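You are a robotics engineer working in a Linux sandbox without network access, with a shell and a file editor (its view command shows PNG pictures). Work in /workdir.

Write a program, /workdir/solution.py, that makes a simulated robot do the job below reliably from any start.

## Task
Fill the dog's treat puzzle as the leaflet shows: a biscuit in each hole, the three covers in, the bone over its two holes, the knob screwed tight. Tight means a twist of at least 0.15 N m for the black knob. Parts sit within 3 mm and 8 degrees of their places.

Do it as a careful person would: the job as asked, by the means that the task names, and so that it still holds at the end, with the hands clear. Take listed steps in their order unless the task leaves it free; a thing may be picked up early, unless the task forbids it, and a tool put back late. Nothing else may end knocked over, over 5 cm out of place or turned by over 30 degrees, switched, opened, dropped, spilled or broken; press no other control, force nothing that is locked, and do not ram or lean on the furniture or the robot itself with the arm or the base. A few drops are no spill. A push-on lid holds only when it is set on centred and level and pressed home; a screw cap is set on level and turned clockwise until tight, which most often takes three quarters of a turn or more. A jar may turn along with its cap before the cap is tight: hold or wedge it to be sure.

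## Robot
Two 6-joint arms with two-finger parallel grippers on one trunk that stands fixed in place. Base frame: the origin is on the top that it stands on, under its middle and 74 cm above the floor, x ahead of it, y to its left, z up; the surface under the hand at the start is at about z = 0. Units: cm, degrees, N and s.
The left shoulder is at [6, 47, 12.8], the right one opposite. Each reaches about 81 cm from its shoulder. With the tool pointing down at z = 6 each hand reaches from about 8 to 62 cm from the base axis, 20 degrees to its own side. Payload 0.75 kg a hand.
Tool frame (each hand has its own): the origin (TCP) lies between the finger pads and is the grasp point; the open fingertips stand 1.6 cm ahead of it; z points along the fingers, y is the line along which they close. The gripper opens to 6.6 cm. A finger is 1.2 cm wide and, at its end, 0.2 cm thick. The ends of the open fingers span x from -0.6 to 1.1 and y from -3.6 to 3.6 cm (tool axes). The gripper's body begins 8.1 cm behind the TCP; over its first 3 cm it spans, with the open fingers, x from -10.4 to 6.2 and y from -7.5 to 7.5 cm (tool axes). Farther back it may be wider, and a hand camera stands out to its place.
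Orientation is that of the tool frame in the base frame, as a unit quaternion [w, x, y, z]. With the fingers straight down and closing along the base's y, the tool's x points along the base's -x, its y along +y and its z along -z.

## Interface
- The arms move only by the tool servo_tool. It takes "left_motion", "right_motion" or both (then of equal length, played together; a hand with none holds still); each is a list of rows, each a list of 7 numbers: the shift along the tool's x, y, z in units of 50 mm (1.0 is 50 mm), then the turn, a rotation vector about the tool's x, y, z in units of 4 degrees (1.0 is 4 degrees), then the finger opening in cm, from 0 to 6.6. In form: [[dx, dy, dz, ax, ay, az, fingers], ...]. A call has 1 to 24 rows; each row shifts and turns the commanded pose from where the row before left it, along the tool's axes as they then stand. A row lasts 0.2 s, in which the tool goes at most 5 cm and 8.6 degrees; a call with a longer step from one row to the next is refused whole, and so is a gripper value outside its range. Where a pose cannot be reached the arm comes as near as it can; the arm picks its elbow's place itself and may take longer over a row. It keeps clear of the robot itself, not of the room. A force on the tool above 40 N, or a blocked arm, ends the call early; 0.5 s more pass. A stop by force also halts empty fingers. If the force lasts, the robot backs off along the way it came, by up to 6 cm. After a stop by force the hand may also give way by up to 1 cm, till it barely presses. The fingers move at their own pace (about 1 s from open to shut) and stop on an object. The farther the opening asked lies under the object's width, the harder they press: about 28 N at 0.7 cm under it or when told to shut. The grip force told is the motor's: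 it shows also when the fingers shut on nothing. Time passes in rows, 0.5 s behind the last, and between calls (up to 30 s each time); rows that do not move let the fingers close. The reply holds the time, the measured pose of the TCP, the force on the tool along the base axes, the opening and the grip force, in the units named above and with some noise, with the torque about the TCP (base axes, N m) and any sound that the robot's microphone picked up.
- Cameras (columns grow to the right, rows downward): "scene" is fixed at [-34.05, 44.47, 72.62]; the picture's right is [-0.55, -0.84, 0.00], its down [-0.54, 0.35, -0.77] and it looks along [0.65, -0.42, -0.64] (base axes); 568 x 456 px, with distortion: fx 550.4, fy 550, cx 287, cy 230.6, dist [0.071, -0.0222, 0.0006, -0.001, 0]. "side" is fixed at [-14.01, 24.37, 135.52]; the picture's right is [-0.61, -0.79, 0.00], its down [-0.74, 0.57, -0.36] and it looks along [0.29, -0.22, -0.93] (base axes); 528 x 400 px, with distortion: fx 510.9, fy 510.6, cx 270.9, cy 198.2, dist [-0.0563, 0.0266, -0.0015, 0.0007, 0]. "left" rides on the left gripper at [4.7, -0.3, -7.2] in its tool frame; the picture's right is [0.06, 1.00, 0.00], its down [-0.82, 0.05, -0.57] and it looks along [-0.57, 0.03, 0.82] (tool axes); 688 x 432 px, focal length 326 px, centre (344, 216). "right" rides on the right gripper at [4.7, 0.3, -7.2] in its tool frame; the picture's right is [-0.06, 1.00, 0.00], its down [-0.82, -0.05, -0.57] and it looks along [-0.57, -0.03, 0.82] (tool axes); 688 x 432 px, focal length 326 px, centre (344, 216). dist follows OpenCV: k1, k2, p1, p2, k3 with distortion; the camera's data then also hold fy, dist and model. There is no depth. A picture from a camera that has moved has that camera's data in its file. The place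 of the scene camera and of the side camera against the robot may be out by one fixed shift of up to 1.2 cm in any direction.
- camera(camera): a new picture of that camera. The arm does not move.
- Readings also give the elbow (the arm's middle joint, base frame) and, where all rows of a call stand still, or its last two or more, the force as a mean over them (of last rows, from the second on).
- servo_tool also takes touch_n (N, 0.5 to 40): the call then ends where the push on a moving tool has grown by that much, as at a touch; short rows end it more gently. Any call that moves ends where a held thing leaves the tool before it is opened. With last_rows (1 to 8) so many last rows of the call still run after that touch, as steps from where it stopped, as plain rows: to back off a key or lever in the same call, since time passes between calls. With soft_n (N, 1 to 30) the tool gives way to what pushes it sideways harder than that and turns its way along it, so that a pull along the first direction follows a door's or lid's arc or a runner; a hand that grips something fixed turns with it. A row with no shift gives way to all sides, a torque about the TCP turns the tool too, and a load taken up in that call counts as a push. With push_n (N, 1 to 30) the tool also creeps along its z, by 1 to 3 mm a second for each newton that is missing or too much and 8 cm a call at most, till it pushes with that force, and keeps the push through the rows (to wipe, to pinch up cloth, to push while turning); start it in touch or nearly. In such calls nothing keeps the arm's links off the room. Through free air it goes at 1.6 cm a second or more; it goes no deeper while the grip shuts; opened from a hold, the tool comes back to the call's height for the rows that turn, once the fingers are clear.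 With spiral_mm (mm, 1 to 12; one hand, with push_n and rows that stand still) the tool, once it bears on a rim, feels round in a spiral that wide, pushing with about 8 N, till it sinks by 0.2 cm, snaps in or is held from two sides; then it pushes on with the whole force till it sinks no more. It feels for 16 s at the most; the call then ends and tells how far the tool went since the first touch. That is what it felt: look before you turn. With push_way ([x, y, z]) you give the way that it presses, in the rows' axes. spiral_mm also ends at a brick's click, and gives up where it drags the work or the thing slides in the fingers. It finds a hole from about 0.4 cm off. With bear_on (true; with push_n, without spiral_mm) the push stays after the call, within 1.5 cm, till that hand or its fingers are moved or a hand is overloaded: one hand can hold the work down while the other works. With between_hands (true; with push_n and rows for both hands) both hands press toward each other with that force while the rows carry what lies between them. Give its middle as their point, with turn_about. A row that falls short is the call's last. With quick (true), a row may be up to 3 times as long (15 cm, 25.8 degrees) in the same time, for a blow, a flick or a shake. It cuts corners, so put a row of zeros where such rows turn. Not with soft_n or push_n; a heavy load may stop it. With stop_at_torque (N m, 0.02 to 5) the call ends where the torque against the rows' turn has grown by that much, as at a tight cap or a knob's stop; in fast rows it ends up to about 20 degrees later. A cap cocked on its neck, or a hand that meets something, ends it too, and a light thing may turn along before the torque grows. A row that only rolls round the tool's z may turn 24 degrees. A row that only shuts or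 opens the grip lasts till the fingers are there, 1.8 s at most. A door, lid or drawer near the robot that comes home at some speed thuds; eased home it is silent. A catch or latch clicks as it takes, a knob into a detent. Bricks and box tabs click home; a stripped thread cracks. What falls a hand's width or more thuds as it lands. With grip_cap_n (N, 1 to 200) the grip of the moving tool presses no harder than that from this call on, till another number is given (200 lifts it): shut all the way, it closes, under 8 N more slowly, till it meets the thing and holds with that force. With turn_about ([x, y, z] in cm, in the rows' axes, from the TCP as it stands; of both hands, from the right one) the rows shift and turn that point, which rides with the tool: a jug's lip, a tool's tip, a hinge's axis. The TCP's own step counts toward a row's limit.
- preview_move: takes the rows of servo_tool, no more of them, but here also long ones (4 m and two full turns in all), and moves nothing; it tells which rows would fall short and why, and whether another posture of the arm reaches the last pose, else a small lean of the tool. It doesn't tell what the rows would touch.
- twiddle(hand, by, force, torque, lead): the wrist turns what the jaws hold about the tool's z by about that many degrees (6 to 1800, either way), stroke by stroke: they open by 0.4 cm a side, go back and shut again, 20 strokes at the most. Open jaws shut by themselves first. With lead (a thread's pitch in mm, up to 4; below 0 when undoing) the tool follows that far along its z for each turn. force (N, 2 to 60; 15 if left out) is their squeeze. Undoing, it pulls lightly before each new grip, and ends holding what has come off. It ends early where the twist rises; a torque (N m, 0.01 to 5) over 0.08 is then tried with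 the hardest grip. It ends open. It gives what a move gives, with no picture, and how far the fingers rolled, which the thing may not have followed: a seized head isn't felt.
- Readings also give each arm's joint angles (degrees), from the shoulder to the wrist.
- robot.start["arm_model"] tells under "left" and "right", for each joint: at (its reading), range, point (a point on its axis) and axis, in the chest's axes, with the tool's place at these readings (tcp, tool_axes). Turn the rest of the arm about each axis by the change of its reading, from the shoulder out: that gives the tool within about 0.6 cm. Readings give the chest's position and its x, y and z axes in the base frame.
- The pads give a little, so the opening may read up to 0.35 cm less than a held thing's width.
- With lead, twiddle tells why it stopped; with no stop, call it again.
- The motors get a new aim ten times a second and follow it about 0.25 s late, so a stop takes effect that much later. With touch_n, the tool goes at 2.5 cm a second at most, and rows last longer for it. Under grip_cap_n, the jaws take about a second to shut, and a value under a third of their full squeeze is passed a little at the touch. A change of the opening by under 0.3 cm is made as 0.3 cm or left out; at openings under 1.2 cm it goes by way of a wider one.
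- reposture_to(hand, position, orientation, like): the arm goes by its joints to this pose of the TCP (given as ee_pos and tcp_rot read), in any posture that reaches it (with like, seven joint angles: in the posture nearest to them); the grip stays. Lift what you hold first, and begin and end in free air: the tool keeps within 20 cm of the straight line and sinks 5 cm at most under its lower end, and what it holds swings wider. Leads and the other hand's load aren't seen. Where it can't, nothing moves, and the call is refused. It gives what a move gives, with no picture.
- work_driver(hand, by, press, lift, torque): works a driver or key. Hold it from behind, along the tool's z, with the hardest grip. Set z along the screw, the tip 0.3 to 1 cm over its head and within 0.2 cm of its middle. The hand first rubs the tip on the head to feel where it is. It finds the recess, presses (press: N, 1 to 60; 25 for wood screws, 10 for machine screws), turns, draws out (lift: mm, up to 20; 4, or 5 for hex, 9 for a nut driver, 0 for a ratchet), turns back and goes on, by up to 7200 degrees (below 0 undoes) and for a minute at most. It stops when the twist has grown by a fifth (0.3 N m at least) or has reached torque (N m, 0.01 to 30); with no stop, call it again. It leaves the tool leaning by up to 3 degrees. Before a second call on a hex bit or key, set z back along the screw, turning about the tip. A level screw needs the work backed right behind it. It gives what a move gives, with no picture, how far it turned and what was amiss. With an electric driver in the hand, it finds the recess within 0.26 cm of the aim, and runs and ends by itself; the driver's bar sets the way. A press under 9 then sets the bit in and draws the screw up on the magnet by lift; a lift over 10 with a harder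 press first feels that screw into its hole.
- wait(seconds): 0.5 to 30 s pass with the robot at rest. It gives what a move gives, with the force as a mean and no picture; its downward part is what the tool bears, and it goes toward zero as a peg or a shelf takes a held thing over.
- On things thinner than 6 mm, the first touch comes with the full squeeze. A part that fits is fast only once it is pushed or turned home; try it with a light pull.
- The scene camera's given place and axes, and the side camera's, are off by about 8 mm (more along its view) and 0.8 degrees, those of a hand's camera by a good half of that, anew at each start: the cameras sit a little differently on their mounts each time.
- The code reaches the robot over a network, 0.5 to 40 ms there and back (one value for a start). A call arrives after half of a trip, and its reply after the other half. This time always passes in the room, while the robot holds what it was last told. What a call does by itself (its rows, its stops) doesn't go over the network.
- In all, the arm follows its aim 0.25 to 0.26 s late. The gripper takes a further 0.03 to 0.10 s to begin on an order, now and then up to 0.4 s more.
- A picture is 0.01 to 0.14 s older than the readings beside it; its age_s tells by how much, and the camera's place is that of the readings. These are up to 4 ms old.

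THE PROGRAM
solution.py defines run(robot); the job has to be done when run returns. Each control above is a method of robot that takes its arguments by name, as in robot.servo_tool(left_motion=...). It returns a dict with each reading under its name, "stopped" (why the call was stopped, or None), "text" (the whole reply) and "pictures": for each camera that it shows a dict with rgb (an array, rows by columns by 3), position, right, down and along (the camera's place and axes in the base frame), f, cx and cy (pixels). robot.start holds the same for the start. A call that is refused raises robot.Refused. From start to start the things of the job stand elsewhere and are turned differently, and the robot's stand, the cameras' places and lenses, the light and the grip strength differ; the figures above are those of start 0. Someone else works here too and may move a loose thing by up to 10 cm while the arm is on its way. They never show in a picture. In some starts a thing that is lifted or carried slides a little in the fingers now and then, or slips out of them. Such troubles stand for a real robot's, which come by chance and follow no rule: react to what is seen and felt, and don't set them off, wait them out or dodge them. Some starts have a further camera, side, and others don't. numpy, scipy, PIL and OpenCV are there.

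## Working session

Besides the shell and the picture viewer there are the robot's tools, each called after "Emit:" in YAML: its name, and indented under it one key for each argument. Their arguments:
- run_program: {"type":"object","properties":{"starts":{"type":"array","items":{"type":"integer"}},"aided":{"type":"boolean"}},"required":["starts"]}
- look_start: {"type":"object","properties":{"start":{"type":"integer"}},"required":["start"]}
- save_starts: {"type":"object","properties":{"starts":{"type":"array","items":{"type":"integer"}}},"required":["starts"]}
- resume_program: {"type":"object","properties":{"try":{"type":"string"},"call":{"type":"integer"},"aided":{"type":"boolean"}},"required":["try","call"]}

Start 0 reads:
time_s: 0.0
left_ee_pos: [32.99, 12.49, 22.15]
left_tcp_rot: [-0.007, 0.003, 1.0, 0.009]
left_force: [0.4, -0.4, 0.4]
left_wrist_torque: [0.04, 0.03, 0.0]
left_finger_gap: 6.6
left_finger_force: 0.1
left_joint angles: [51.9, 16.8, 0.0, 68.8, 0.1, 95.7, 51.6]
left_elbow: [14.81, 35.71, 39.79]
right_ee_pos: [31.57, -15.91, 27.48]
right_tcp_rot: [-0.006, -0.003, 1.0, -0.007]
right_force: [-0.1, 0.6, -0.1]
right_wrist_torque: [0.0, 0.01, -0.02]
right_finger_gap: 6.6
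right_finger_force: 0.0
right_joint angles: [50.5, 10.4, 0.0, 67.6, 0.1, 103.1, 50.1]
right_elbow: [13.22, -38.31, 41.19]
chest position: [0.0, 0.01, 12.8]
chest axes: [[1.0, 0.0004, 0.0], [-0.0004, 1.0, 0.0], [0.0, 0.0, 1.0]]
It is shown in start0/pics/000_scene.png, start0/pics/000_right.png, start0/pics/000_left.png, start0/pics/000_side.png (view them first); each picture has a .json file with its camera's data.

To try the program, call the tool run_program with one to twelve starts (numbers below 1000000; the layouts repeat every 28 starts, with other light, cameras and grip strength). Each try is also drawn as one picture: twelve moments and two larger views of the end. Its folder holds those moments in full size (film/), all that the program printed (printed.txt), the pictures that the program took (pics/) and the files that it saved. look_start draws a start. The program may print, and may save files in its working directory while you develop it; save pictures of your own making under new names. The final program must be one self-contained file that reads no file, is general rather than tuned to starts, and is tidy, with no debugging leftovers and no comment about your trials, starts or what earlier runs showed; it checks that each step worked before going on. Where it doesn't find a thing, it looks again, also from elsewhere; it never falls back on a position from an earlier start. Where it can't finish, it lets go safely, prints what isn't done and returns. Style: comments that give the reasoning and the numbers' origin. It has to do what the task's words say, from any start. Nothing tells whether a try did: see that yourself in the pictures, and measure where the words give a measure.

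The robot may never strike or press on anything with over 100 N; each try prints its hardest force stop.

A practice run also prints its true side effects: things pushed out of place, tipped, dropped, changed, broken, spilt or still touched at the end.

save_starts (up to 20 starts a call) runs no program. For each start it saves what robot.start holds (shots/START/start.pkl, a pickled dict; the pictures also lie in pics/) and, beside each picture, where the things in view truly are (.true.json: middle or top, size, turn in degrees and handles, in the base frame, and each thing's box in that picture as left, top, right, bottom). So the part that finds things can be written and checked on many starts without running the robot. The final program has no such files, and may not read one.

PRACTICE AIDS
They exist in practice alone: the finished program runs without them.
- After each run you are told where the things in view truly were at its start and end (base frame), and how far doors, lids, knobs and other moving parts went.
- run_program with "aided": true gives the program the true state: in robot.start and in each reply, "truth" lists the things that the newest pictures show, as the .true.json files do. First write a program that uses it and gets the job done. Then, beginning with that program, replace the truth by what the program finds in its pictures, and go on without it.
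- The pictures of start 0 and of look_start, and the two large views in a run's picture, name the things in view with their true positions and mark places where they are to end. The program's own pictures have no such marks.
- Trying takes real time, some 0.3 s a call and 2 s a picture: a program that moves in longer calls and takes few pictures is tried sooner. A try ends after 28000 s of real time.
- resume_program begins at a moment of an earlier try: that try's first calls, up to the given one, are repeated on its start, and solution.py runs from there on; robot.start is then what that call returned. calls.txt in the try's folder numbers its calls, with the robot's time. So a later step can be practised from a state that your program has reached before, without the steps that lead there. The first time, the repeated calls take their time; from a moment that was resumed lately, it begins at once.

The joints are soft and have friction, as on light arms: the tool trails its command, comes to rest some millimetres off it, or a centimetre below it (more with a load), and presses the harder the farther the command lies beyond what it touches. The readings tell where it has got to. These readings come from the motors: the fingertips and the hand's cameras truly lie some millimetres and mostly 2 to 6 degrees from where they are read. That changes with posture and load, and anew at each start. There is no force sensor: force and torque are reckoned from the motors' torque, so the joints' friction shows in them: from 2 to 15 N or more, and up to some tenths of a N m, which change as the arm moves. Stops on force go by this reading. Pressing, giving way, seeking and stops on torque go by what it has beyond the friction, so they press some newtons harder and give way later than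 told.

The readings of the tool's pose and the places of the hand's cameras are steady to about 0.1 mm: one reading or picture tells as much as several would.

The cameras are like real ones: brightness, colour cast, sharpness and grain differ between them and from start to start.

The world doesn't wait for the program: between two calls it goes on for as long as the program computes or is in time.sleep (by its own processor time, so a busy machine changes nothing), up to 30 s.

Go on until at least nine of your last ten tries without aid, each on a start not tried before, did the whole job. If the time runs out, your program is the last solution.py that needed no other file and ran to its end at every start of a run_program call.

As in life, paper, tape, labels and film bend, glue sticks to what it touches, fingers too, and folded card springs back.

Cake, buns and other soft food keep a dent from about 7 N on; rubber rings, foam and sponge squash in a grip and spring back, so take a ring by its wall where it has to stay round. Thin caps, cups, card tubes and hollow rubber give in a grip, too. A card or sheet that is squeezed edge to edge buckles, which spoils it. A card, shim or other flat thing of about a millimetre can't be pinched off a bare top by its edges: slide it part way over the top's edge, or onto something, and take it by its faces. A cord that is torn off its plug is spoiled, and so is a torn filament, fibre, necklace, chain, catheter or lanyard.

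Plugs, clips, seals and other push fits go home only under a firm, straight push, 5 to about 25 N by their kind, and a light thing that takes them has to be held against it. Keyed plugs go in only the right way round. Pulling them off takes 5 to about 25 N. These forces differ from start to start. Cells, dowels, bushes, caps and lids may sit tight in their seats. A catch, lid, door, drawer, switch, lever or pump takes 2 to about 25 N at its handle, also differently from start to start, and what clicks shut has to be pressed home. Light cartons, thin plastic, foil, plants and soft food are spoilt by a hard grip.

```bash
cd /workdir; ls -laR . | head -50; cat start0/pics/*.json; nproc; free -g; python3 -c "import cv2, scipy, numpy; print(cv2.__version__, scipy.__version__, numpy.__version__)"; python3 --version
```

```text
.:
total 16
drwxr-xr-x  4 agent agent 4096 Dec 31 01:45 .
drwxr-xr-x 22 root  root  4096 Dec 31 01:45 ..
drwxr-xr-x  2 agent agent 4096 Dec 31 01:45 pics
drwxr-xr-x  3 agent agent 4096 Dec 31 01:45 start0

./pics:
total 8
drwxr-xr-x 2 agent agent 4096 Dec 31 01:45 .
drwxr-xr-x 4 agent agent 4096 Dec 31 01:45 ..

./start0:
total 12
drwxr-xr-x 3 agent agent 4096 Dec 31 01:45 .
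drwxr-xr-x 4 agent agent 4096 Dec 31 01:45 ..
drwxr-xr-x 2 agent agent 4096 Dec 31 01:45 pics

./start0/pics:
total 1384
drwxr-xr-x 2 agent agent   4096 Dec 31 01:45 .
drwxr-xr-x 3 agent agent   4096 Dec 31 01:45 ..
-rw-r--r-- 1 agent agent    195 Jan  1  1970 000_left.json
-rw-r--r-- 1 agent agent 347218 Jan  1  1970 000_left.png
-rw-r--r-- 1 agent agent    197 Jan  1  1970 000_right.json
-rw-r--r-- 1 agent agent 375274 Jan  1  1970 000_right.png
-rw-r--r-- 1 agent agent    273 Jan  1  1970 000_scene.json
-rw-r--r-- 1 agent agent 378556 Jan  1  1970 000_scene.png
-rw-r--r-- 1 agent agent    274 Jan  1  1970 000_side.json
-rw-r--r-- 1 agent agent 286295 Jan  1  1970 000_side.png
{"position": [28.33, 12.22, 29.38], "right": [-0.0549, 0.9984, 0.0166], "down": [0.8249, 0.0359, 0.5641], "along": [0.5626, 0.0447, -0.8256], "f": 326.4, "cx": 344.0, "cy": 216.0, "age_s": 0.038}{"position": [26.87, -15.61, 34.66], "right": [0.052, 0.9985, -0.0162], "down": [0.8243, -0.0338, 0.5652], "along": [0.5638, -0.0428, -0.8248], "f": 326.4, "cx": 344.0, "cy": 216.0, "age_s": 0.048}{"position": [-34.05, 44.47, 72.62], "right": [-0.5452, -0.8383, 0.0], "down": [-0.5351, 0.348, -0.7698], "along": [0.6453, -0.4196, -0.6383], "f": 550.4, "cx": 287.0, "cy": 230.6, "fy": 550.0, "dist": [0.071, -0.0222, 0.0006, -0.001, 0], "model": "radial", "age_s": 0.034}{"position": [-14.01, 24.37, 135.52], "right": [-0.608, -0.794, 0.0], "down": [-0.7405, 0.567, -0.3608], "along": [0.2864, -0.2193, -0.9327], "f": 510.9, "cx": 270.9, "cy": 198.2, "fy": 510.6, "dist": [-0.0563, 0.0266, -0.0015, 0.0007, 0], "model": "radial", "age_s": 0.025}2
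               total        used        free      shared  buff/cache   available
Mem:               3           0           3           0           0           3
Swap:              0           0           0
4.12.0 1.16.1 2.3.5
Python 3.13.15
```

View /workdir/start0/pics/000_scene.png

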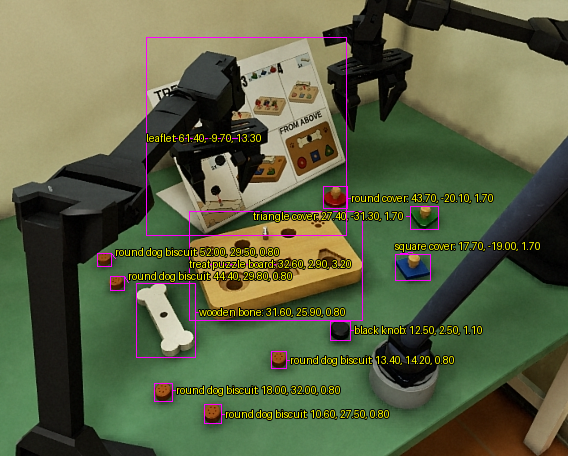

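View /workdir/start0/pics/000_right.png

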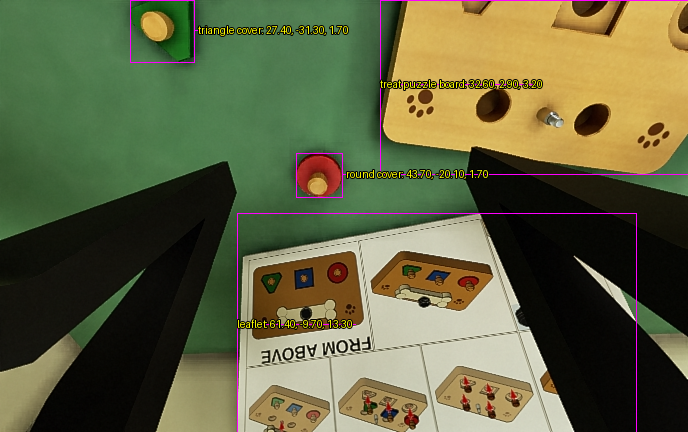

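View /workdir/start0/pics/000_left.png

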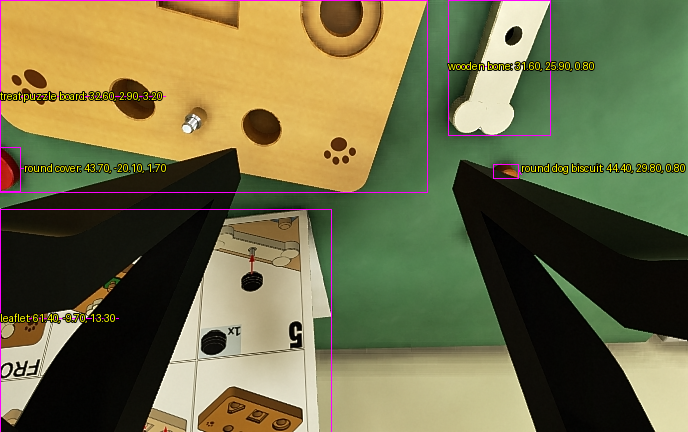

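View /workdir/start0/pics/000_side.png

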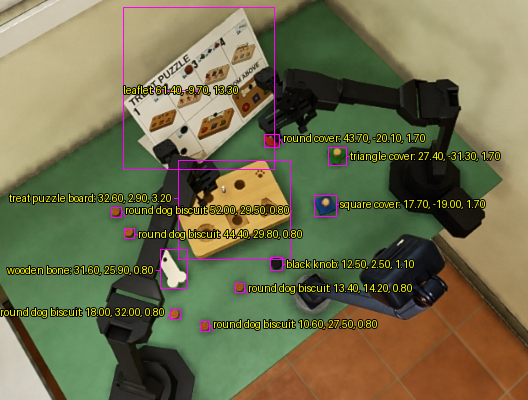

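Emit:
save_starts:
  starts: [0,1,2,3,4,5,6,7,8,9,10,11,12,13,14,15,16,17,18,19]

```text
shots/0: start.pkl, pics/000_scene.true.json, pics/000_right.true.json, pics/000_left.true.json, pics/000_side.true.json
shots/1: start.pkl, pics/000_scene.true.json, pics/000_right.true.json, pics/000_left.true.json, pics/000_side.true.json
shots/2: start.pkl, pics/000_scene.true.json, pics/000_right.true.json, pics/000_left.true.json, pics/000_side.true.json
shots/3: start.pkl, pics/000_scene.true.json, pics/000_right.true.json, pics/000_left.true.json, pics/000_side.true.json
shots/4: start.pkl, pics/000_scene.true.json, pics/000_right.true.json, pics/000_left.true.json, pics/000_side.true.json
shots/5: start.pkl, pics/000_scene.true.json, pics/000_right.true.json, pics/000_left.true.json, pics/000_side.true.json
shots/6: start.pkl, pics/000_scene.true.json, pics/000_right.true.json, pics/000_left.true.json, pics/000_side.true.json
shots/7: start.pkl, pics/000_scene.true.json, pics/000_right.true.json, pics/000_left.true.json, pics/000_side.true.json
shots/8: start.pkl, pics/000_scene.true.json, pics/000_right.true.json, pics/000_left.true.json, pics/000_side.true.json
shots/9: start.pkl, pics/000_scene.true.json, pics/000_right.true.json, pics/000_left.true.json, pics/000_side.true.json
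shots/10: start.pkl, pics/000_scene.true.json, pics/000_right.true.json, pics/000_left.true.json, pics/000_side.true.json
shots/11: start.pkl, pics/000_scene.true.json, pics/000_right.true.json, pics/000_left.true.json, pics/000_side.true.json
shots/12: start.pkl, pics/000_scene.true.json, pics/000_right.true.json, pics/000_left.true.json, pics/000_side.true.json
shots/13: start.pkl, pics/000_scene.true.json, pics/000_right.true.json, pics/000_left.true.json, pics/000_side.true.json
shots/14: start.pkl, pics/000_scene.true.json, pics/000_right.true.json, pics/000_left.true.json, pics/000_side.true.json
shots/15: start.pkl, pics/000_scene.true.json, pics/000_right.true.json, pics/000_left.true.json, pics/000_side.true.json
shots/16: start.pkl, pics/000_scene.true.json, pics/000_right.true.json, pics/000_left.true.json, pics/000_side.true.json
shots/17: start.pkl, pics/000_scene.true.json, pics/000_right.true.json, pics/000_left.true.json, pics/000_side.true.json
shots/18: start.pkl, pics/000_scene.true.json, pics/000_right.true.json, pics/000_left.true.json, pics/000_side.true.json
shots/19: start.pkl, pics/000_scene.true.json, pics/000_right.true.json, pics/000_left.true.json, pics/000_side.true.json
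```

```bash
cd /workdir; ls shots/0 shots/0/pics; cat shots/0/pics/000_scene.true.json; echo; python3 -c "
import pickle, numpy as np
s=pickle.load(open('shots/0/start.pkl','rb'))
for k,v in s.items():
    if k=='pictures':
        for c,p in v.items():
            print(c,{a:(b.shape if isinstance(b,np.ndarray) and b.ndim==3 else b) for a,b in p.items()})
    else: print(k,':',v)
"; which gcc g++ cc; pip list 2>/dev/null
```

```text
shots/0:
pics
start.pkl

shots/0/pics:
000_left.json
000_left.png
000_left.true.json
000_right.json
000_right.png
000_right.true.json
000_scene.json
000_scene.png
000_scene.true.json
000_side.json
000_side.png
000_side.true.json
{"time_s": 0.0, "things": [{"name": "treat puzzle board", "centre": [32.6, 2.9, 3.2], "size": [29.0, 19.0, 6.4], "yaw": -102.0, "tilt": 0, "foot_top_z": [0.0, 6.4], "box": [189, 211, 362, 320]}, {"name": "round dog biscuit", "centre": [52.0, 29.5, 0.8], "size": [2.4, 2.4, 1.5], "yaw": -111.0, "tilt": 0, "foot_top_z": [0.0, 1.5], "box": [97, 253, 111, 266]}, {"name": "round dog biscuit", "centre": [13.4, 14.2, 0.8], "size": [2.4, 2.4, 1.5], "yaw": -65.0, "tilt": 0, "foot_top_z": [0.0, 1.5], "box": [271, 351, 286, 368]}, {"name": "round dog biscuit", "centre": [18.0, 32.0, 0.8], "size": [2.4, 2.4, 1.5], "yaw": 168.0, "tilt": 0, "foot_top_z": [0.0, 1.5], "box": [154, 383, 172, 401]}, {"name": "round dog biscuit", "centre": [44.4, 29.8, 0.8], "size": [2.4, 2.4, 1.5], "yaw": 33.0, "tilt": 0, "foot_top_z": [0.0, 1.5], "box": [110, 276, 124, 290]}, {"name": "round dog biscuit", "centre": [10.6, 27.5, 0.8], "size": [2.4, 2.4, 1.5], "yaw": -10.0, "tilt": 0, "foot_top_z": [0.0, 1.5], "box": [204, 404, 221, 423]}, {"name": "round cover", "centre": [43.7, -20.1, 1.7], "size": [5.2, 5.2, 3.4], "yaw": 164.0, "tilt": 0, "foot_top_z":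 [0.0, 3.4], "box": [323, 186, 347, 208]}, {"name": "square cover", "centre": [17.7, -19.0, 1.7], "size": [4.8, 4.8, 3.4], "yaw": -106.0, "tilt": 0, "foot_top_z": [0.0, 3.4], "box": [395, 254, 430, 280]}, {"name": "triangle cover", "centre": [27.4, -31.3, 1.7], "size": [5.7, 5.0, 3.4], "yaw": 42.0, "tilt": 0, "foot_top_z": [0.0, 3.4], "box": [410, 206, 438, 229]}, {"name": "wooden bone", "centre": [31.6, 25.9, 0.8], "size": [15.8, 5.4, 1.6], "yaw": 176.0, "tilt": 0, "foot_top_z": [0.0, 1.6], "box": [136, 283, 195, 357]}, {"name": "black knob", "centre": [12.5, 2.5, 1.1], "size": [3.2, 3.2, 2.1], "yaw": 104.0, "tilt": 0, "foot_top_z": [0.0, 2.1], "box": [330, 321, 350, 340]}, {"name": "leaflet", "centre": [61.4, -9.7, 13.3], "size": [42.0, 19.3, 26.5], "yaw": -81.0, "tilt": 0, "foot_top_z": [0.0, 26.5], "box": [146, 37, 346, 235]}]}
stopped : None
text : time_s: 0.0
left_ee_pos: [32.99, 12.49, 22.15]
left_tcp_rot: [-0.007, 0.003, 1.0, 0.009]
left_force: [0.4, -0.4, 0.4]
left_wrist_torque: [0.04, 0.03, 0.0]
left_finger_gap: 6.6
left_finger_force: 0.1
left_joint angles: [51.9, 16.8, 0.0, 68.8, 0.1, 95.7, 51.6]
left_elbow: [14.81, 35.71, 39.79]
right_ee_pos: [31.57, -15.91, 27.48]
right_tcp_rot: [-0.006, -0.003, 1.0, -0.007]
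right_force: [-0.1, 0.6, -0.1]
right_wrist_torque: [0.0, 0.01, -0.02]
right_finger_gap: 6.6
right_finger_force: 0.0
right_joint angles: [50.5, 10.4, 0.0, 67.6, 0.1, 103.1, 50.1]
right_elbow: [13.22, -38.31, 41.19]
chest position: [0.0, 0.01, 12.8]
chest axes: [[1.0, 0.0004, 0.0], [-0.0004, 1.0, 0.0], [0.0, 0.0, 1.0]]
time_s : 0.0
left_ee_pos : [32.99, 12.49, 22.15]
left_tcp_rot : [-0.007, 0.003, 1.0, 0.009]
left_force : [0.4, -0.4, 0.4]
left_wrist_torque : [0.04, 0.03, 0.0]
left_finger_gap : 6.6
left_finger_force : 0.1
left_joint angles : [51.9, 16.8, 0.0, 68.8, 0.1, 95.7, 51.6]
left_elbow : [14.81, 35.71, 39.79]
right_ee_pos : [31.57, -15.91, 27.48]
right_tcp_rot : [-0.006, -0.003, 1.0, -0.007]
right_force : [-0.1, 0.6, -0.1]
right_wrist_torque : [0.0, 0.01, -0.02]
right_finger_gap : 6.6
right_finger_force : 0.0
right_joint angles : [50.5, 10.4, 0.0, 67.6, 0.1, 103.1, 50.1]
right_elbow : [13.22, -38.31, 41.19]
chest position : [0.0, 0.01, 12.8]
chest axes : [[1.0, 0.0004, 0.0], [-0.0004, 1.0, 0.0], [0.0, 0.0, 1.0]]
scene {'position': array([-34.05,  44.47,  72.62]), 'right': array([-0.5452, -0.8383,  0.    ]), 'down': array([-0.5351,  0.348 , -0.7698]), 'along': array([ 0.6453, -0.4196, -0.6383]), 'f': 550.4, 'cx': 287.0, 'cy': 230.6, 'fy': 550.0, 'dist': array([ 0.071 , -0.0222,  0.0006, -0.001 ,  0.    ]), 'model': 'radial', 'age_s': 0.034, 'rgb': (456, 568, 3)}
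right {'position': array([ 26.87, -15.61,  34.66]), 'right': array([ 0.052 ,  0.9985, -0.0162]), 'down': array([ 0.8243, -0.0338,  0.5652]), 'along': array([ 0.5638, -0.0428, -0.8248]), 'f': 326.4, 'cx': 344.0, 'cy': 216.0, 'age_s': 0.048, 'rgb': (432, 688, 3)}
left {'position': array([28.33, 12.22, 29.38]), 'right': array([-0.0549,  0.9984,  0.0166]), 'down': array([0.8249, 0.0359, 0.5641]), 'along': array([ 0.5626,  0.0447, -0.8256]), 'f': 326.4, 'cx': 344.0, 'cy': 216.0, 'age_s': 0.038, 'rgb': (432, 688, 3)}
side {'position': array([-14.01,  24.37, 135.52]), 'right': array([-0.608, -0.794,  0.   ]), 'down': array([-0.7405,  0.567 , -0.3608]), 'along': array([ 0.2864, -0.2193, -0.9327]), 'f': 510.9, 'cx': 270.9, 'cy': 198.2, 'fy': 510.6, 'dist': array([-0.0563,  0.0266, -0.0015,  0.0007,  0.    ]), 'model': 'radial', 'age_s': 0.025, 'rgb': (400, 528, 3)}
arm_model : {'left': {'at': [51.94, 16.77, 0.0, 68.81, 0.08, 95.71, 51.58], 'range': [[-175.0, 175.0], [-104.0, 70.0], [0.0, 0.0], [2.0, 178.0], [-175.0, 175.0], [-105.0, 126.0], [-175.0, 175.0]], 'point': [[6.0, 47.0, -4.8], [6.0, 47.0, 0.0], [6.0, 47.0, 0.0], [14.85, 35.69, 27.01], [27.14, 19.99, 28.55], [33.29, 12.14, 29.32], [33.13, 12.32, 18.84]], 'axis': [[0.0, 0.0, -1.0], [0.7874, 0.6164, 0.0], [0.0, 0.0, 0.0], [0.7874, 0.6164, 0.0], [-0.6146, 0.7851, -0.0769], [0.7875, 0.6164, -0.0013], [0.015, -0.017, 0.9997]], 'slides': [False, False, False, False, False, False, False], 'tcp': [33.0, 12.48, 9.35], 'tool_axes': [[-0.9999, 0.0056, 0.0143], [0.0058, 0.9998, 0.0169], [-0.0142, 0.017, -0.9998]]}, 'right': {'at': [50.51, 10.42, 0.0, 67.59, 0.09, 103.12, 50.11], 'range': [[-175.0, 175.0], [-104.0, 70.0], [0.0, 0.0], [2.0, 178.0], [-175.0, 175.0], [-105.0, 126.0], [-175.0, 175.0]], 'point': [[6.0, -47.0, -4.8], [6.0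, -47.0, 0.0], [6.0, -47.0, 0.0], [13.17, -38.29, 28.43], [25.61, -23.19, 32.59], [31.83, -15.64, 34.66], [31.69, -15.79, 24.19]], 'axis': [[0.0, 0.0, 1.0], [-0.7718, 0.6359, 0.0], [0.0, 0.0, 0.0], [-0.7718, 0.6359, 0.0], [0.622, 0.7549, 0.2077], [-0.772, 0.6356, 0.0015], [-0.0137, -0.0142, -0.9998]], 'slides': [False, False, False, False, False, False, False], 'tcp': [31.57, -15.93, 14.69], 'tool_axes': [[-0.9999, -0.0065, 0.013], [-0.0067, 0.9999, -0.0141], [-0.0129, -0.0142, -0.9998]]}}which: no gcc in (/usr/local/sbin:/usr/local/bin:/usr/sbin:/usr/bin:/sbin:/bin)
which: no g++ in (/usr/local/sbin:/usr/local/bin:/usr/sbin:/usr/bin:/sbin:/bin)
which: no cc in (/usr/local/sbin:/usr/local/bin:/usr/sbin:/usr/bin:/sbin:/bin)
```

Emit:
save_starts:
  starts: [20,21,22,23,24,25,26,27,28,29,30,31,32,33,34,35,36,37,38,39]

```text
shots/20: start.pkl, pics/000_scene.true.json, pics/000_right.true.json, pics/000_left.true.json, pics/000_side.true.json
shots/21: start.pkl, pics/000_scene.true.json, pics/000_right.true.json, pics/000_left.true.json, pics/000_side.true.json
shots/22: start.pkl, pics/000_scene.true.json, pics/000_right.true.json, pics/000_left.true.json, pics/000_side.true.json
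shots/23: start.pkl, pics/000_scene.true.json, pics/000_right.true.json, pics/000_left.true.json, pics/000_side.true.json
shots/24: start.pkl, pics/000_scene.true.json, pics/000_right.true.json, pics/000_left.true.json, pics/000_side.true.json
shots/25: start.pkl, pics/000_scene.true.json, pics/000_right.true.json, pics/000_left.true.json, pics/000_side.true.json
shots/26: start.pkl, pics/000_scene.true.json, pics/000_right.true.json, pics/000_left.true.json, pics/000_side.true.json
shots/27: start.pkl, pics/000_scene.true.json, pics/000_right.true.json, pics/000_left.true.json, pics/000_side.true.json
shots/28: start.pkl, pics/000_scene.true.json, pics/000_right.true.json, pics/000_left.true.json, pics/000_side.true.json
shots/29: start.pkl, pics/000_scene.true.json, pics/000_right.true.json, pics/000_left.true.json, pics/000_side.true.json
shots/30: start.pkl, pics/000_scene.true.json, pics/000_right.true.json, pics/000_left.true.json, pics/000_side.true.json
shots/31: start.pkl, pics/000_scene.true.json, pics/000_right.true.json, pics/000_left.true.json, pics/000_side.true.json
shots/32: start.pkl, pics/000_scene.true.json, pics/000_right.true.json, pics/000_left.true.json, pics/000_side.true.json
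shots/33: start.pkl, pics/000_scene.true.json, pics/000_right.true.json, pics/000_left.true.json, pics/000_side.true.json
shots/34: start.pkl, pics/000_scene.true.json, pics/000_right.true.json, pics/000_left.true.json, pics/000_side.true.json
shots/35: start.pkl, pics/000_scene.true.json, pics/000_right.true.json, pics/000_left.true.json, pics/000_side.true.json
shots/36: start.pkl, pics/000_scene.true.json, pics/000_right.true.json, pics/000_left.true.json, pics/000_side.true.json
shots/37: start.pkl, pics/000_scene.true.json, pics/000_right.true.json, pics/000_left.true.json, pics/000_side.true.json
shots/38: start.pkl, pics/000_scene.true.json, pics/000_right.true.json, pics/000_left.true.json, pics/000_side.true.json
shots/39: start.pkl, pics/000_scene.true.json, pics/000_right.true.json, pics/000_left.true.json, pics/000_side.true.json
```

```bash
cd /workdir; mkdir -p dev view; python3 - <<'E'
import pickle, json, glob, numpy as np, cv2
for s in range(40):
    st=pickle.load(open(f'shots/{s}/start.pkl','rb'))
    th={}
    for f in sorted(glob.glob(f'shots/{s}/pics/*.true.json')):
        for t in json.load(open(f))['things']:
            th[(t['name'],tuple(t['centre']))]=t
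    print(s, list(st['pictures']), st['left_ee_pos'], st['right_ee_pos'], 'scene', st['pictures']['scene']['position'], st['pictures']['scene']['rgb'].shape, st['pictures']['left']['rgb'].shape, st['pictures']['left']['f'])
    print('   ', '; '.join(f"{t['name'].replace('round dog biscuit','bis').replace('treat puzzle ','').replace(' cover','')} {t['centre'][0]},{t['centre'][1]} y{t['yaw']:.0f}" for t in th.values()))
    print('   ', set((t['name'],tuple(t['size'])) for t in th.values()) if s<4 else '')
E
```

```text
0 ['scene', 'right', 'left', 'side'] [32.99, 12.49, 22.15] [31.57, -15.91, 27.48] scene [-34.05  44.47  72.62] (456, 568, 3) (432, 688, 3) 326.4
    board 32.6,2.9 y-102; bis 52.0,29.5 y-111; bis 13.4,14.2 y-65; bis 18.0,32.0 y168; bis 44.4,29.8 y33; bis 10.6,27.5 y-10; round 43.7,-20.1 y164; square 17.7,-19.0 y-106; triangle 27.4,-31.3 y42; wooden bone 31.6,25.9 y176; black knob 12.5,2.5 y104; leaflet 61.4,-9.7 y-81
    {('treat puzzle board', (29.0, 19.0, 6.4)), ('square cover', (4.8, 4.8, 3.4)), ('triangle cover', (5.7, 5.0, 3.4)), ('round dog biscuit', (2.4, 2.4, 1.5)), ('leaflet', (42.0, 19.3, 26.5)), ('black knob', (3.2, 3.2, 2.1)), ('round cover', (5.2, 5.2, 3.4)), ('wooden bone', (15.8, 5.4, 1.6))}
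1 ['scene', 'right', 'left', 'side'] [28.4, 21.21, 31.28] [33.99, -8.87, 22.08] scene [16.32 85.53 63.36] (456, 568, 3) (432, 688, 3) 326.4
    board 20.2,2.6 y-96; bis 29.5,30.2 y17; bis 28.6,39.9 y0; bis 18.4,42.2 y154; bis 16.8,28.7 y98; bis 32.6,45.5 y-79; round 42.8,-15.6 y-157; square 27.7,-22.0 y19; triangle 21.7,-34.0 y-177; wooden bone 57.6,33.1 y169; black knob 37.0,9.3 y130; leaflet 61.3,-0.2 y-96
    {('treat puzzle board', (29.0, 19.0, 6.4)), ('square cover', (4.8, 4.8, 3.4)), ('triangle cover', (5.7, 5.0, 3.4)), ('round dog biscuit', (2.4, 2.4, 1.5)), ('leaflet', (42.0, 19.3, 26.5)), ('black knob', (3.2, 3.2, 2.1)), ('round cover', (5.2, 5.2, 3.4)), ('wooden bone', (15.8, 5.4, 1.6))}
2 ['scene', 'right', 'left', 'side'] [34.45, 7.12, 22.08] [35.64, -21.74, 22.24] scene [57.85 58.77 63.78] (456, 568, 3) (432, 688, 3) 326.4
    board 30.1,-4.7 y-92; bis 28.8,23.9 y-12; bis 48.7,8.1 y5; bis 38.1,30.3 y-153; bis 40.9,24.5 y82; bis 30.2,30.9 y111; round 44.6,-28.8 y179; square 29.4,-39.4 y56; triangle 6.2,-18.1 y-61; wooden bone 16.0,24.9 y-47; black knob 22.6,-27.0 y-138; leaflet 64.0,-5.6 y-86
    {('treat puzzle board', (29.0, 19.0, 6.4)), ('square cover', (4.8, 4.8, 3.4)), ('triangle cover', (5.7, 5.0, 3.4)), ('round dog biscuit', (2.4, 2.4, 1.5)), ('leaflet', (42.0, 19.3, 26.5)), ('black knob', (3.2, 3.2, 2.1)), ('round cover', (5.2, 5.2, 3.4)), ('wooden bone', (15.8, 5.4, 1.6))}
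3 ['scene', 'right', 'left', 'side'] [34.1, 9.13, 24.0] [41.41, -30.22, 22.17] scene [-18.39  36.32  85.87] (456, 568, 3) (432, 688, 3) 326.4
    board 34.6,-4.2 y-74; bis 12.5,33.5 y-122; bis 36.0,15.6 y160; bis 11.8,15.4 y9; bis 25.4,18.8 y-56; bis 24.6,32.7 y-16; round 28.9,-30.6 y-170; square 34.0,-44.8 y164; triangle 15.3,-16.3 y56; wooden bone 37.5,22.8 y179; black knob 42.1,-31.2 y-71; leaflet 63.6,-14.1 y-92
    {('treat puzzle board', (29.0, 19.0, 6.4)), ('square cover', (4.8, 4.8, 3.4)), ('triangle cover', (5.7, 5.0, 3.4)), ('round dog biscuit', (2.4, 2.4, 1.5)), ('leaflet', (42.0, 19.3, 26.5)), ('black knob', (3.2, 3.2, 2.1)), ('round cover', (5.2, 5.2, 3.4)), ('wooden bone', (15.8, 5.4, 1.6))}
4 ['scene', 'right', 'left', 'side'] [28.69, 1.59, 22.01] [35.67, -35.92, 28.1] scene [-30.5  -44.66  80.82] (456, 568, 3) (432, 688, 3) 326.4
    board 30.8,-15.1 y-13; bis 17.1,39.0 y-95; bis 19.7,13.7 y-31; bis 29.4,27.7 y-104; bis 39.2,34.3 y58; bis 8.5,18.3 y133; round 15.9,-33.4 y-91; square 20.1,-44.9 y-120; triangle 24.9,-33.2 y71; wooden bone 33.3,13.6 y-42; black knob 35.2,-31.7 y-66; leaflet 60.7,-13.9 y-96
    
5 ['scene', 'right', 'left', 'side'] [28.42, 5.11, 26.23] [34.81, -30.65, 29.81] scene [-19.71  79.38 107.01] (456, 568, 3) (432, 688, 3) 326.4
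    board 28.8,1.7 y-92; bis 10.4,18.6 y162; bis 45.8,8.3 y-141; bis 24.5,31.7 y-36; bis 27.9,20.9 y-161; bis 19.9,35.1 y-170; round 10.3,-27.2 y-102; square 43.4,-7.5 y105; triangle 39.0,-35.7 y-42; wooden bone 41.1,30.4 y-41; black knob 39.7,-21.4 y164; leaflet 62.8,-0.7 y-92
    
6 ['scene', 'right', 'left', 'side'] [31.45, 16.04, 22.1] [34.4, -7.06, 21.9] scene [ 33.57 135.5  122.07] (456, 568, 3) (432, 688, 3) 326.4
    board 30.6,5.3 y-90; bis 20.9,23.0 y-57; bis 29.0,41.8 y65; bis 9.0,10.9 y151; bis 45.4,11.2 y-49; bis 14.4,11.9 y-121; round 16.2,-5.9 y-3; square 12.5,-29.7 y-144; triangle 3.9,-18.9 y-75; wooden bone 42.4,37.1 y-111; black knob 42.5,-16.6 y-118; leaflet 62.1,-3.5 y-81
    
7 ['scene', 'right', 'left', 'side'] [39.44, 47.02, 20.22] [26.97, -40.7, 33.92] scene [-15.36  49.75  91.08] (456, 568, 3) (432, 688, 3) 326.4
    board 32.1,-4.3 y-89; bis 18.2,-3.8 y-45; bis 8.4,13.9 y-103; bis 46.0,30.5 y-166; bis 15.6,3.0 y36; bis 26.7,20.9 y-23; round 41.0,-39.2 y-159; square 33.7,-26.5 y147; triangle 17.7,-28.7 y120; wooden bone 46.4,21.4 y-23; black knob 20.7,-46.2 y-110
    
8 ['scene', 'right', 'left', 'side'] [32.84, 12.85, 22.1] [31.39, -16.02, 22.24] scene [67.79 22.34 91.48] (456, 568, 3) (432, 688, 3) 326.4
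    board 19.9,-1.1 y-76; bis 46.5,3.4 y101; bis 43.7,8.8 y77; bis 47.2,-1.7 y124; bis 24.5,29.8 y91; bis 8.4,20.3 y166; round 34.8,-24.6 y166; square 32.0,-46.0 y-146; triangle 39.3,-11.1 y28; wooden bone 35.5,29.6 y-29; black knob 46.4,-28.9 y32; leaflet 63.0,-1.2 y-96
    
9 ['scene', 'right', 'left', 'side'] [34.27, 8.32, 21.94] [35.24, -22.4, 22.13] scene [61.34 39.34 91.23] (456, 568, 3) (432, 688, 3) 326.4
    board 32.2,6.0 y-85; bis 25.8,29.7 y-10; bis 22.9,38.0 y55; bis 32.3,30.0 y-18; bis 46.3,-1.7 y-160; bis 46.0,32.8 y-2; round 43.1,-17.8 y-37; square 32.8,-15.8 y116; triangle 19.2,-32.8 y102; wooden bone 38.2,31.6 y-89; black knob 25.5,-23.2 y1; leaflet 63.0,-0.7 y-94
    
10 ['scene', 'right', 'left', 'side'] [33.71, 10.41, 22.14] [31.35, -16.12, 22.23] scene [54.67 72.13 64.44] (456, 568, 3) (432, 688, 3) 326.4
    board 24.6,-1.4 y31; bis 9.5,30.1 y-3; bis 20.0,35.8 y-121; bis 40.6,35.0 y-18; bis 28.4,20.4 y27; bis 15.0,29.0 y-24; round 45.0,-26.3 y-165; square 11.8,-24.7 y-17; triangle 32.2,-28.1 y77; wooden bone 51.0,26.3 y-68; black knob 38.4,-35.4 y23; leaflet 61.4,-14.3 y-89
    
11 ['scene', 'right', 'left', 'side'] [34.78, 5.65, 21.94] [30.04, -29.16, 32.93] scene [ -1.08 -57.78  86.92] (456, 568, 3) (432, 688, 3) 326.4
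    board 28.2,-7.4 y-92; bis 48.3,1.2 y29; bis 19.1,11.5 y13; bis 40.2,16.8 y67; bis 16.8,33.9 y170; bis 35.1,16.7 y-129; round 44.9,-22.7 y-147; square 7.2,-15.8 y133; triangle 25.7,-44.7 y65; wooden bone 36.8,29.1 y10; black knob 33.3,-31.3 y11; leaflet 62.3,-8.3 y-89
    
12 ['scene', 'right', 'left', 'side'] [32.43, 13.96, 22.09] [27.24, -9.42, 26.28] scene [72.17 20.71 97.29] (456, 568, 3) (432, 688, 3) 326.4
    board 34.9,6.6 y-96; bis 8.2,14.2 y-141; bis 13.7,19.1 y-125; bis 35.6,29.9 y30; bis 27.0,26.7 y-63; bis 10.3,33.3 y-178; round 6.5,-10.3 y-77; square 34.2,-31.0 y89; triangle 16.3,-6.9 y-92; wooden bone 39.1,50.8 y73; black knob 45.4,-25.4 y55; leaflet 59.0,6.3 y-88
    
13 ['scene', 'right', 'left', 'side'] [35.15, 3.25, 22.07] [28.79, -30.42, 32.21] scene [ 62.32  59.75 119.5 ] (456, 568, 3) (432, 688, 3) 326.4
    board 25.3,-4.1 y-177; bis 7.7,26.3 y157; bis 40.6,23.8 y131; bis 19.6,24.5 y-153; bis 37.7,13.2 y-49; bis 43.4,14.2 y-39; round 40.8,-46.9 y134; square 32.2,-21.4 y70; triangle 28.5,-34.4 y-50; wooden bone 30.8,31.5 y-178; black knob 13.2,-27.7 y159; leaflet 58.4,-11.5 y-83
    
14 ['scene', 'right', 'left', 'side'] [29.19, 33.52, 34.86] [39.5, -46.94, 20.21] scene [ 57.73 -46.42  92.15] (456, 568, 3) (432, 688, 3) 326.4
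    board 25.3,12.3 y-92; bis 18.2,44.9 y-94; bis 16.9,39.7 y126; bis 6.0,19.8 y-153; bis 12.6,32.4 y-23; bis 21.5,33.0 y-85; round 10.5,13.1 y176; square 24.4,-24.4 y12; triangle 29.2,-13.7 y-51; wooden bone 24.8,44.4 y-90; black knob 5.8,-25.3 y-6; leaflet 56.1,13.4 y-88
    
15 ['scene', 'right', 'left', 'side'] [36.52, 20.25, 22.2] [27.09, -9.74, 27.83] scene [62.95 57.49 83.84] (456, 568, 3) (432, 688, 3) 326.4
    board 23.3,6.0 y-174; bis 18.0,23.1 y-31; bis 18.3,42.2 y-2; bis 14.4,36.7 y-82; bis 34.7,44.4 y33; bis 43.6,27.7 y66; round 46.2,-29.1 y26; square 34.2,-30.7 y39; triangle 33.1,-15.5 y138; wooden bone 36.3,26.8 y-86; black knob 18.3,-27.3 y50; leaflet 63.3,6.5 y-84
    
16 ['scene', 'right', 'left', 'side'] [33.23, 11.82, 21.98] [32.46, -13.69, 22.02] scene [-19.49  60.34  75.53] (456, 568, 3) (432, 688, 3) 326.4
    board 24.3,-4.3 y-91; bis 25.3,22.3 y64; bis 45.8,27.3 y-91; bis 10.8,-1.0 y132; bis 32.8,19.9 y26; bis 17.9,31.4 y-166; round 30.6,-36.9 y-6; square 3.8,-32.0 y174; triangle 2.4,-11.4 y104; wooden bone 5.3,28.0 y90; black knob 39.5,2.0 y-172; leaflet 56.8,-0.3 y-86
    
17 ['scene', 'right', 'left', 'side'] [32.27, 14.42, 24.33] [33.12, -11.88, 22.14] scene [72.24 22.49 91.95] (456, 568, 3) (432, 688, 3) 326.4
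    board 28.3,5.4 y1; bis 51.5,34.0 y-86; bis 9.0,24.0 y-180; bis 44.0,31.0 y50; bis 20.3,28.4 y98; bis 39.4,39.5 y165; round 35.7,-19.3 y-77; square 33.2,-38.4 y-54; triangle 17.8,-18.8 y114; wooden bone 35.9,27.6 y-100; black knob 49.9,-30.7 y32; leaflet 58.6,2.8 y-99
    
18 ['scene', 'right', 'left', 'side'] [32.49, 13.8, 22.08] [32.66, -13.32, 25.1] scene [-33.51 -36.53  78.68] (456, 568, 3) (432, 688, 3) 326.4
    board 31.5,2.3 y-82; bis 39.8,25.6 y-111; bis 19.1,29.6 y138; bis 46.0,39.1 y36; bis 40.7,30.6 y-5; bis 34.9,38.3 y-101; round 25.4,-22.9 y62; square 7.8,-26.5 y122; triangle 12.6,-1.3 y15; wooden bone 2.9,23.2 y137; black knob 29.4,-31.9 y134; leaflet 61.3,2.9 y-99
    
19 ['scene', 'right', 'left', 'side'] [34.73, 5.78, 22.04] [30.61, -17.67, 29.28] scene [-20.86  54.98  82.51] (456, 568, 3) (432, 688, 3) 326.4
    board 19.4,-4.4 y-105; bis 23.1,29.6 y175; bis 37.4,47.2 y99; bis 19.7,22.9 y36; bis 7.8,17.8 y148; bis 20.2,16.0 y-90; round 24.8,-27.3 y-140; square 35.3,-28.4 y109; triangle 20.6,-36.1 y-108; wooden bone 36.1,24.5 y-42; black knob 43.3,-19.2 y47; leaflet 63.1,15.1 y-91
    
20 ['scene', 'right', 'left', 'side'] [32.31, 14.29, 22.1] [33.05, -12.17, 26.41] scene [-39.89 102.21 138.08] (456, 568, 3) (432, 688, 3) 326.4
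    board 32.2,3.7 y-93; bis 12.2,3.6 y-42; bis 38.4,26.0 y-39; bis 47.8,23.2 y-75; bis 13.0,25.2 y57; bis 32.0,25.1 y-114; round 45.0,-19.5 y-54; square 30.9,-34.7 y76; triangle 21.8,-26.7 y-26; wooden bone 34.0,44.8 y-44; black knob 15.5,-6.9 y54; leaflet 64.2,10.4 y-87
    
21 ['scene', 'right', 'left', 'side'] [34.75, 5.63, 22.01] [31.38, -27.67, 30.71] scene [ 53.2   68.36 117.62] (456, 568, 3) (432, 688, 3) 326.4
    board 22.3,-5.2 y169; bis 35.1,11.1 y110; bis 41.9,8.0 y-100; bis 22.4,13.3 y-109; bis 41.3,35.3 y-58; bis 18.3,32.6 y140; round 28.9,-31.3 y122; square 42.4,-36.5 y-146; triangle 25.2,-47.8 y71; wooden bone 33.2,23.9 y39; black knob 12.6,-21.3 y149; leaflet 59.1,-10.2 y-91
    
22 ['scene', 'right', 'left', 'side'] [34.68, 6.39, 22.06] [30.87, -17.2, 25.17] scene [-13.51  70.17 122.38] (456, 568, 3) (432, 688, 3) 326.4
    board 29.0,0.2 y179; bis 9.2,33.4 y-105; bis 47.4,22.8 y-96; bis 34.2,19.8 y74; bis 21.7,22.1 y147; bis 27.7,25.5 y91; round 39.2,-18.5 y157; square 21.7,-19.0 y-53; triangle 20.2,-35.1 y19; wooden bone 33.9,40.8 y-48; black knob 12.7,-21.1 y-83; leaflet 62.4,10.9 y-91
    
23 ['scene', 'right', 'left', 'side'] [31.48, 16.07, 25.78] [32.78, -12.86, 22.09] scene [-23.94  56.04  66.58] (456, 568, 3) (432, 688, 3) 326.4
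    board 28.6,2.9 y-96; bis 23.8,22.4 y-157; bis 29.8,32.1 y-96; bis 28.0,42.9 y6; bis 36.5,21.6 y11; bis 18.0,27.0 y23; round 44.4,-13.1 y5; square 24.4,-23.8 y-36; triangle 34.1,-32.3 y172; wooden bone 43.3,37.5 y-10; black knob 9.5,3.0 y-20; leaflet 62.6,5.9 y-82
    
24 ['scene', 'right', 'left', 'side'] [28.63, 2.5, 22.03] [33.9, -24.44, 22.32] scene [-31.95 -41.13  86.57] (456, 568, 3) (432, 688, 3) 326.4
    board 23.1,-3.1 y88; bis 35.8,16.8 y110; bis 4.6,26.9 y177; bis -1.1,9.5 y-162; bis 26.7,26.2 y-49; bis 40.9,22.0 y160; round 22.1,-27.8 y132; square 28.5,-36.3 y6; triangle 34.3,-25.0 y180; wooden bone 25.7,36.8 y-12; black knob 21.7,-44.0 y-20; leaflet 57.0,-6.7 y-94
    
25 ['scene', 'right', 'left', 'side'] [39.52, 46.9, 24.9] [26.95, -38.93, 25.72] scene [-5.34 59.51 96.29] (456, 568, 3) (432, 688, 3) 326.4
    board 23.4,-10.4 y-87; bis 43.1,-2.8 y137; bis 7.2,4.1 y90; bis 6.8,-13.6 y125; bis 13.6,18.1 y87; bis 20.8,12.7 y-30; round 32.0,-33.6 y145; square 39.0,-53.0 y0; triangle 12.8,-34.6 y32; wooden bone 34.1,24.4 y21; black knob 30.4,-43.6 y172
    
26 ['scene', 'right', 'left', 'side'] [33.32, 11.65, 22.06] [37.19, -25.68, 22.22] scene [-17.81 -49.99  77.45] (456, 568, 3) (432, 688, 3) 326.4
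    board 35.5,6.6 y98; bis 18.9,2.5 y-42; bis 12.6,34.2 y111; bis 18.4,28.7 y-175; bis 12.7,-1.7 y155; bis 34.9,25.2 y174; round 44.1,-19.6 y38; square 33.9,-15.6 y-100; triangle 15.8,-27.5 y-56; wooden bone 34.0,43.4 y-15; black knob 51.8,-20.4 y-28; leaflet 61.2,10.9 y-89
    
27 ['scene', 'right', 'left', 'side'] [34.42, 7.51, 22.09] [28.76, -20.65, 30.31] scene [-86.7   89.3  117.87] (456, 568, 3) (432, 688, 3) 326.4
    board 26.9,3.2 y-29; bis 35.1,36.0 y112; bis 26.2,25.5 y155; bis 41.6,27.7 y-170; bis 15.3,29.3 y161; bis 8.0,29.8 y11; round 17.9,-20.8 y-3; square 27.3,-18.1 y121; triangle 36.7,-32.6 y137; wooden bone 45.2,43.3 y-119; black knob 27.4,-39.8 y121; leaflet 59.7,5.2 y-80
    
28 ['scene', 'right', 'left', 'side'] [33.66, 10.71, 25.85] [27.42, -8.84, 26.24] scene [-53.28  74.94  83.56] (456, 568, 3) (432, 688, 3) 326.4
    board 32.6,2.9 y-102; bis 52.0,29.5 y-111; bis 13.4,14.2 y-65; bis 18.0,32.0 y168; bis 44.4,29.8 y33; bis 10.6,27.5 y-10; round 43.7,-20.1 y164; square 17.7,-19.0 y-106; triangle 27.4,-31.3 y42; wooden bone 31.6,25.9 y176; black knob 12.5,2.5 y104; leaflet 61.4,-9.7 y-81
    
29 ['scene', 'right', 'left', 'side'] [29.79, 19.17, 29.12] [34.48, -6.65, 22.06] scene [ 43.87  80.72 121.29] (456, 568, 3) (432, 688, 3) 326.4
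    board 20.2,2.6 y-96; bis 29.5,30.2 y17; bis 28.6,39.9 y0; bis 18.4,42.2 y154; bis 16.8,28.7 y98; bis 32.6,45.5 y-79; round 42.8,-15.6 y-157; square 27.7,-22.0 y19; triangle 21.7,-34.0 y-177; wooden bone 57.6,33.1 y169; black knob 37.0,9.3 y130; leaflet 61.3,-0.2 y-96
    
30 ['scene', 'right', 'left', 'side'] [33.97, 9.21, 22.09] [30.05, -18.65, 27.83] scene [ 0.79 59.58 75.52] (456, 568, 3) (432, 688, 3) 326.4
    board 30.1,-4.7 y-92; bis 28.8,23.9 y-12; bis 48.7,8.1 y5; bis 38.1,30.3 y-153; bis 40.9,24.5 y82; bis 30.2,30.9 y111; round 44.6,-28.8 y179; square 29.4,-39.4 y56; triangle 6.2,-18.1 y-61; wooden bone 16.0,24.9 y-47; black knob 22.6,-27.0 y-138; leaflet 64.0,-5.6 y-86
    
31 ['scene', 'right', 'left', 'side'] [35.1, 3.37, 21.87] [29.52, -19.49, 28.99] scene [-24.51  52.06  67.52] (456, 568, 3) (432, 688, 3) 326.4
    board 34.6,-4.2 y-74; bis 12.5,33.5 y-122; bis 36.0,15.6 y160; bis 11.8,15.4 y9; bis 25.4,18.8 y-56; bis 24.6,32.7 y-16; round 28.9,-30.6 y-170; square 34.1,-44.8 y164; triangle 15.3,-16.3 y56; wooden bone 37.5,22.8 y179; black knob 42.1,-31.2 y-71; leaflet 63.6,-14.1 y-92
    
32 ['scene', 'right', 'left', 'side'] [28.68, 1.47, 22.02] [31.02, -36.57, 25.18] scene [-39.08 112.96 119.23] (456, 568, 3) (432, 688, 3) 326.4
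    board 30.8,-15.1 y-13; bis 17.1,39.0 y-95; bis 19.7,13.7 y-31; bis 29.4,27.7 y-104; bis 39.2,34.3 y58; bis 8.5,18.3 y133; round 15.9,-33.4 y-91; square 20.1,-44.9 y-120; triangle 24.9,-33.2 y71; wooden bone 33.3,13.6 y-42; black knob 35.2,-31.7 y-66; leaflet 60.7,-13.9 y-96
    
33 ['scene', 'right', 'left', 'side'] [28.55, 4.28, 26.54] [29.44, -19.67, 28.98] scene [68.2  28.56 88.99] (456, 568, 3) (432, 688, 3) 326.4
    board 28.8,1.7 y-92; bis 10.4,18.6 y162; bis 45.8,8.3 y-141; bis 24.5,31.7 y-36; bis 27.9,20.9 y-161; bis 19.9,35.1 y-170; round 10.3,-27.2 y-102; square 43.4,-7.5 y105; triangle 39.0,-35.7 y-42; wooden bone 41.1,30.4 y-41; black knob 39.7,-21.4 y164; leaflet 62.8,-0.7 y-92
    
34 ['scene', 'right', 'left', 'side'] [29.14, 20.12, 29.33] [32.77, -12.81, 22.06] scene [ -3.62 -47.74  89.69] (456, 568, 3) (432, 688, 3) 326.4
    board 30.6,5.3 y-90; bis 20.9,23.0 y-57; bis 29.0,41.8 y65; bis 9.0,10.9 y151; bis 45.4,11.2 y-50; bis 14.4,11.9 y-121; round 16.2,-5.9 y-3; square 12.4,-29.7 y-144; triangle 3.8,-18.9 y-75; wooden bone 42.4,37.1 y-111; black knob 42.5,-16.6 y-118; leaflet 62.1,-3.5 y-81
    
35 ['scene', 'right', 'left', 'side'] [39.59, 46.99, 26.76] [29.92, -45.72, 27.48] scene [-8.49 49.68 94.81] (456, 568, 3) (432, 688, 3) 326.4
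    board 32.1,-4.3 y-89; bis 18.2,-3.8 y-45; bis 8.4,13.9 y-103; bis 46.0,30.4 y-166; bis 15.6,3.0 y36; bis 26.7,20.9 y-23; round 41.0,-39.2 y-159; square 33.7,-26.5 y147; triangle 17.7,-28.7 y120; wooden bone 46.4,21.3 y-23; black knob 20.7,-46.2 y-110
    
36 ['scene', 'right', 'left', 'side'] [34.04, 9.17, 24.12] [29.87, -18.97, 30.44] scene [54.07 59.86 70.57] (456, 568, 3) (432, 688, 3) 326.4
    board 19.9,-1.1 y-76; bis 46.5,3.4 y101; bis 43.7,8.8 y77; bis 47.2,-1.7 y124; bis 24.5,29.8 y91; bis 8.4,20.3 y166; round 34.8,-24.6 y166; square 32.0,-46.0 y-146; triangle 39.3,-11.1 y28; wooden bone 35.5,29.6 y-29; black knob 46.4,-28.9 y32; leaflet 63.0,-1.2 y-96
    
37 ['scene', 'right', 'left', 'side'] [34.5, 7.31, 21.94] [31.13, -16.65, 25.0] scene [ 69.13 -24.23  91.87] (456, 568, 3) (432, 688, 3) 326.4
    board 32.2,6.0 y-84; bis 25.8,29.7 y-10; bis 22.9,38.0 y55; bis 32.3,30.0 y-18; bis 46.3,-1.6 y-160; bis 46.0,32.8 y-2; round 43.1,-17.7 y-37; square 32.8,-15.8 y116; triangle 19.2,-32.8 y102; wooden bone 38.2,31.6 y-89; black knob 25.5,-23.2 y1; leaflet 63.0,-0.7 y-94
    
38 ['scene', 'right', 'left', 'side'] [33.94, 9.52, 22.14] [36.01, -21.07, 22.27] scene [ 39.34  79.65 114.32] (456, 568, 3) (432, 688, 3) 326.4
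    board 24.6,-1.4 y31; bis 9.5,30.1 y-3; bis 20.0,35.8 y-121; bis 40.6,35.0 y-18; bis 28.4,20.3 y27; bis 15.0,29.0 y-24; round 44.9,-26.4 y-165; square 11.8,-24.7 y-17; triangle 32.2,-28.1 y77; wooden bone 51.0,26.3 y-68; black knob 38.4,-35.4 y23; leaflet 61.4,-14.3 y-89
    
39 ['scene', 'right', 'left', 'side'] [39.6, 47.12, 27.69] [39.6, -42.44, 28.4] scene [-24.82 -57.61  75.79] (456, 568, 3) (432, 688, 3) 326.4
    board 28.2,-7.4 y-92; bis 48.3,1.2 y29; bis 19.1,11.5 y13; bis 40.2,16.8 y67; bis 16.8,33.9 y170; bis 35.1,16.7 y-129; round 44.9,-22.7 y-147; square 7.2,-15.8 y133; triangle 25.7,-44.7 y65; wooden bone 36.8,29.1 y10; black knob 33.3,-31.3 y11
    
```

```bash
cd /workdir; mkdir -p view; python3 - <<'E'
import pickle, json, glob, numpy as np, cv2
for k in range(3):
    ims=[]
    for s in range(k*12,k*12+12):
        st=pickle.load(open(f'shots/{s}/start.pkl','rb'))
        im=cv2.resize(st['pictures']['scene']['rgb'][:,:,::-1],(500,400),interpolation=cv2.INTER_AREA)
        cv2.putText(im,str(s),(5,25),0,0.8,(0,255,255),2)
        ims.append(im)
    cv2.imwrite(f'view/scene{k}.png',np.vstack([np.hstack(ims[i*4:i*4+4]) for i in range(3)]))
E
```

```text
(no output)
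```

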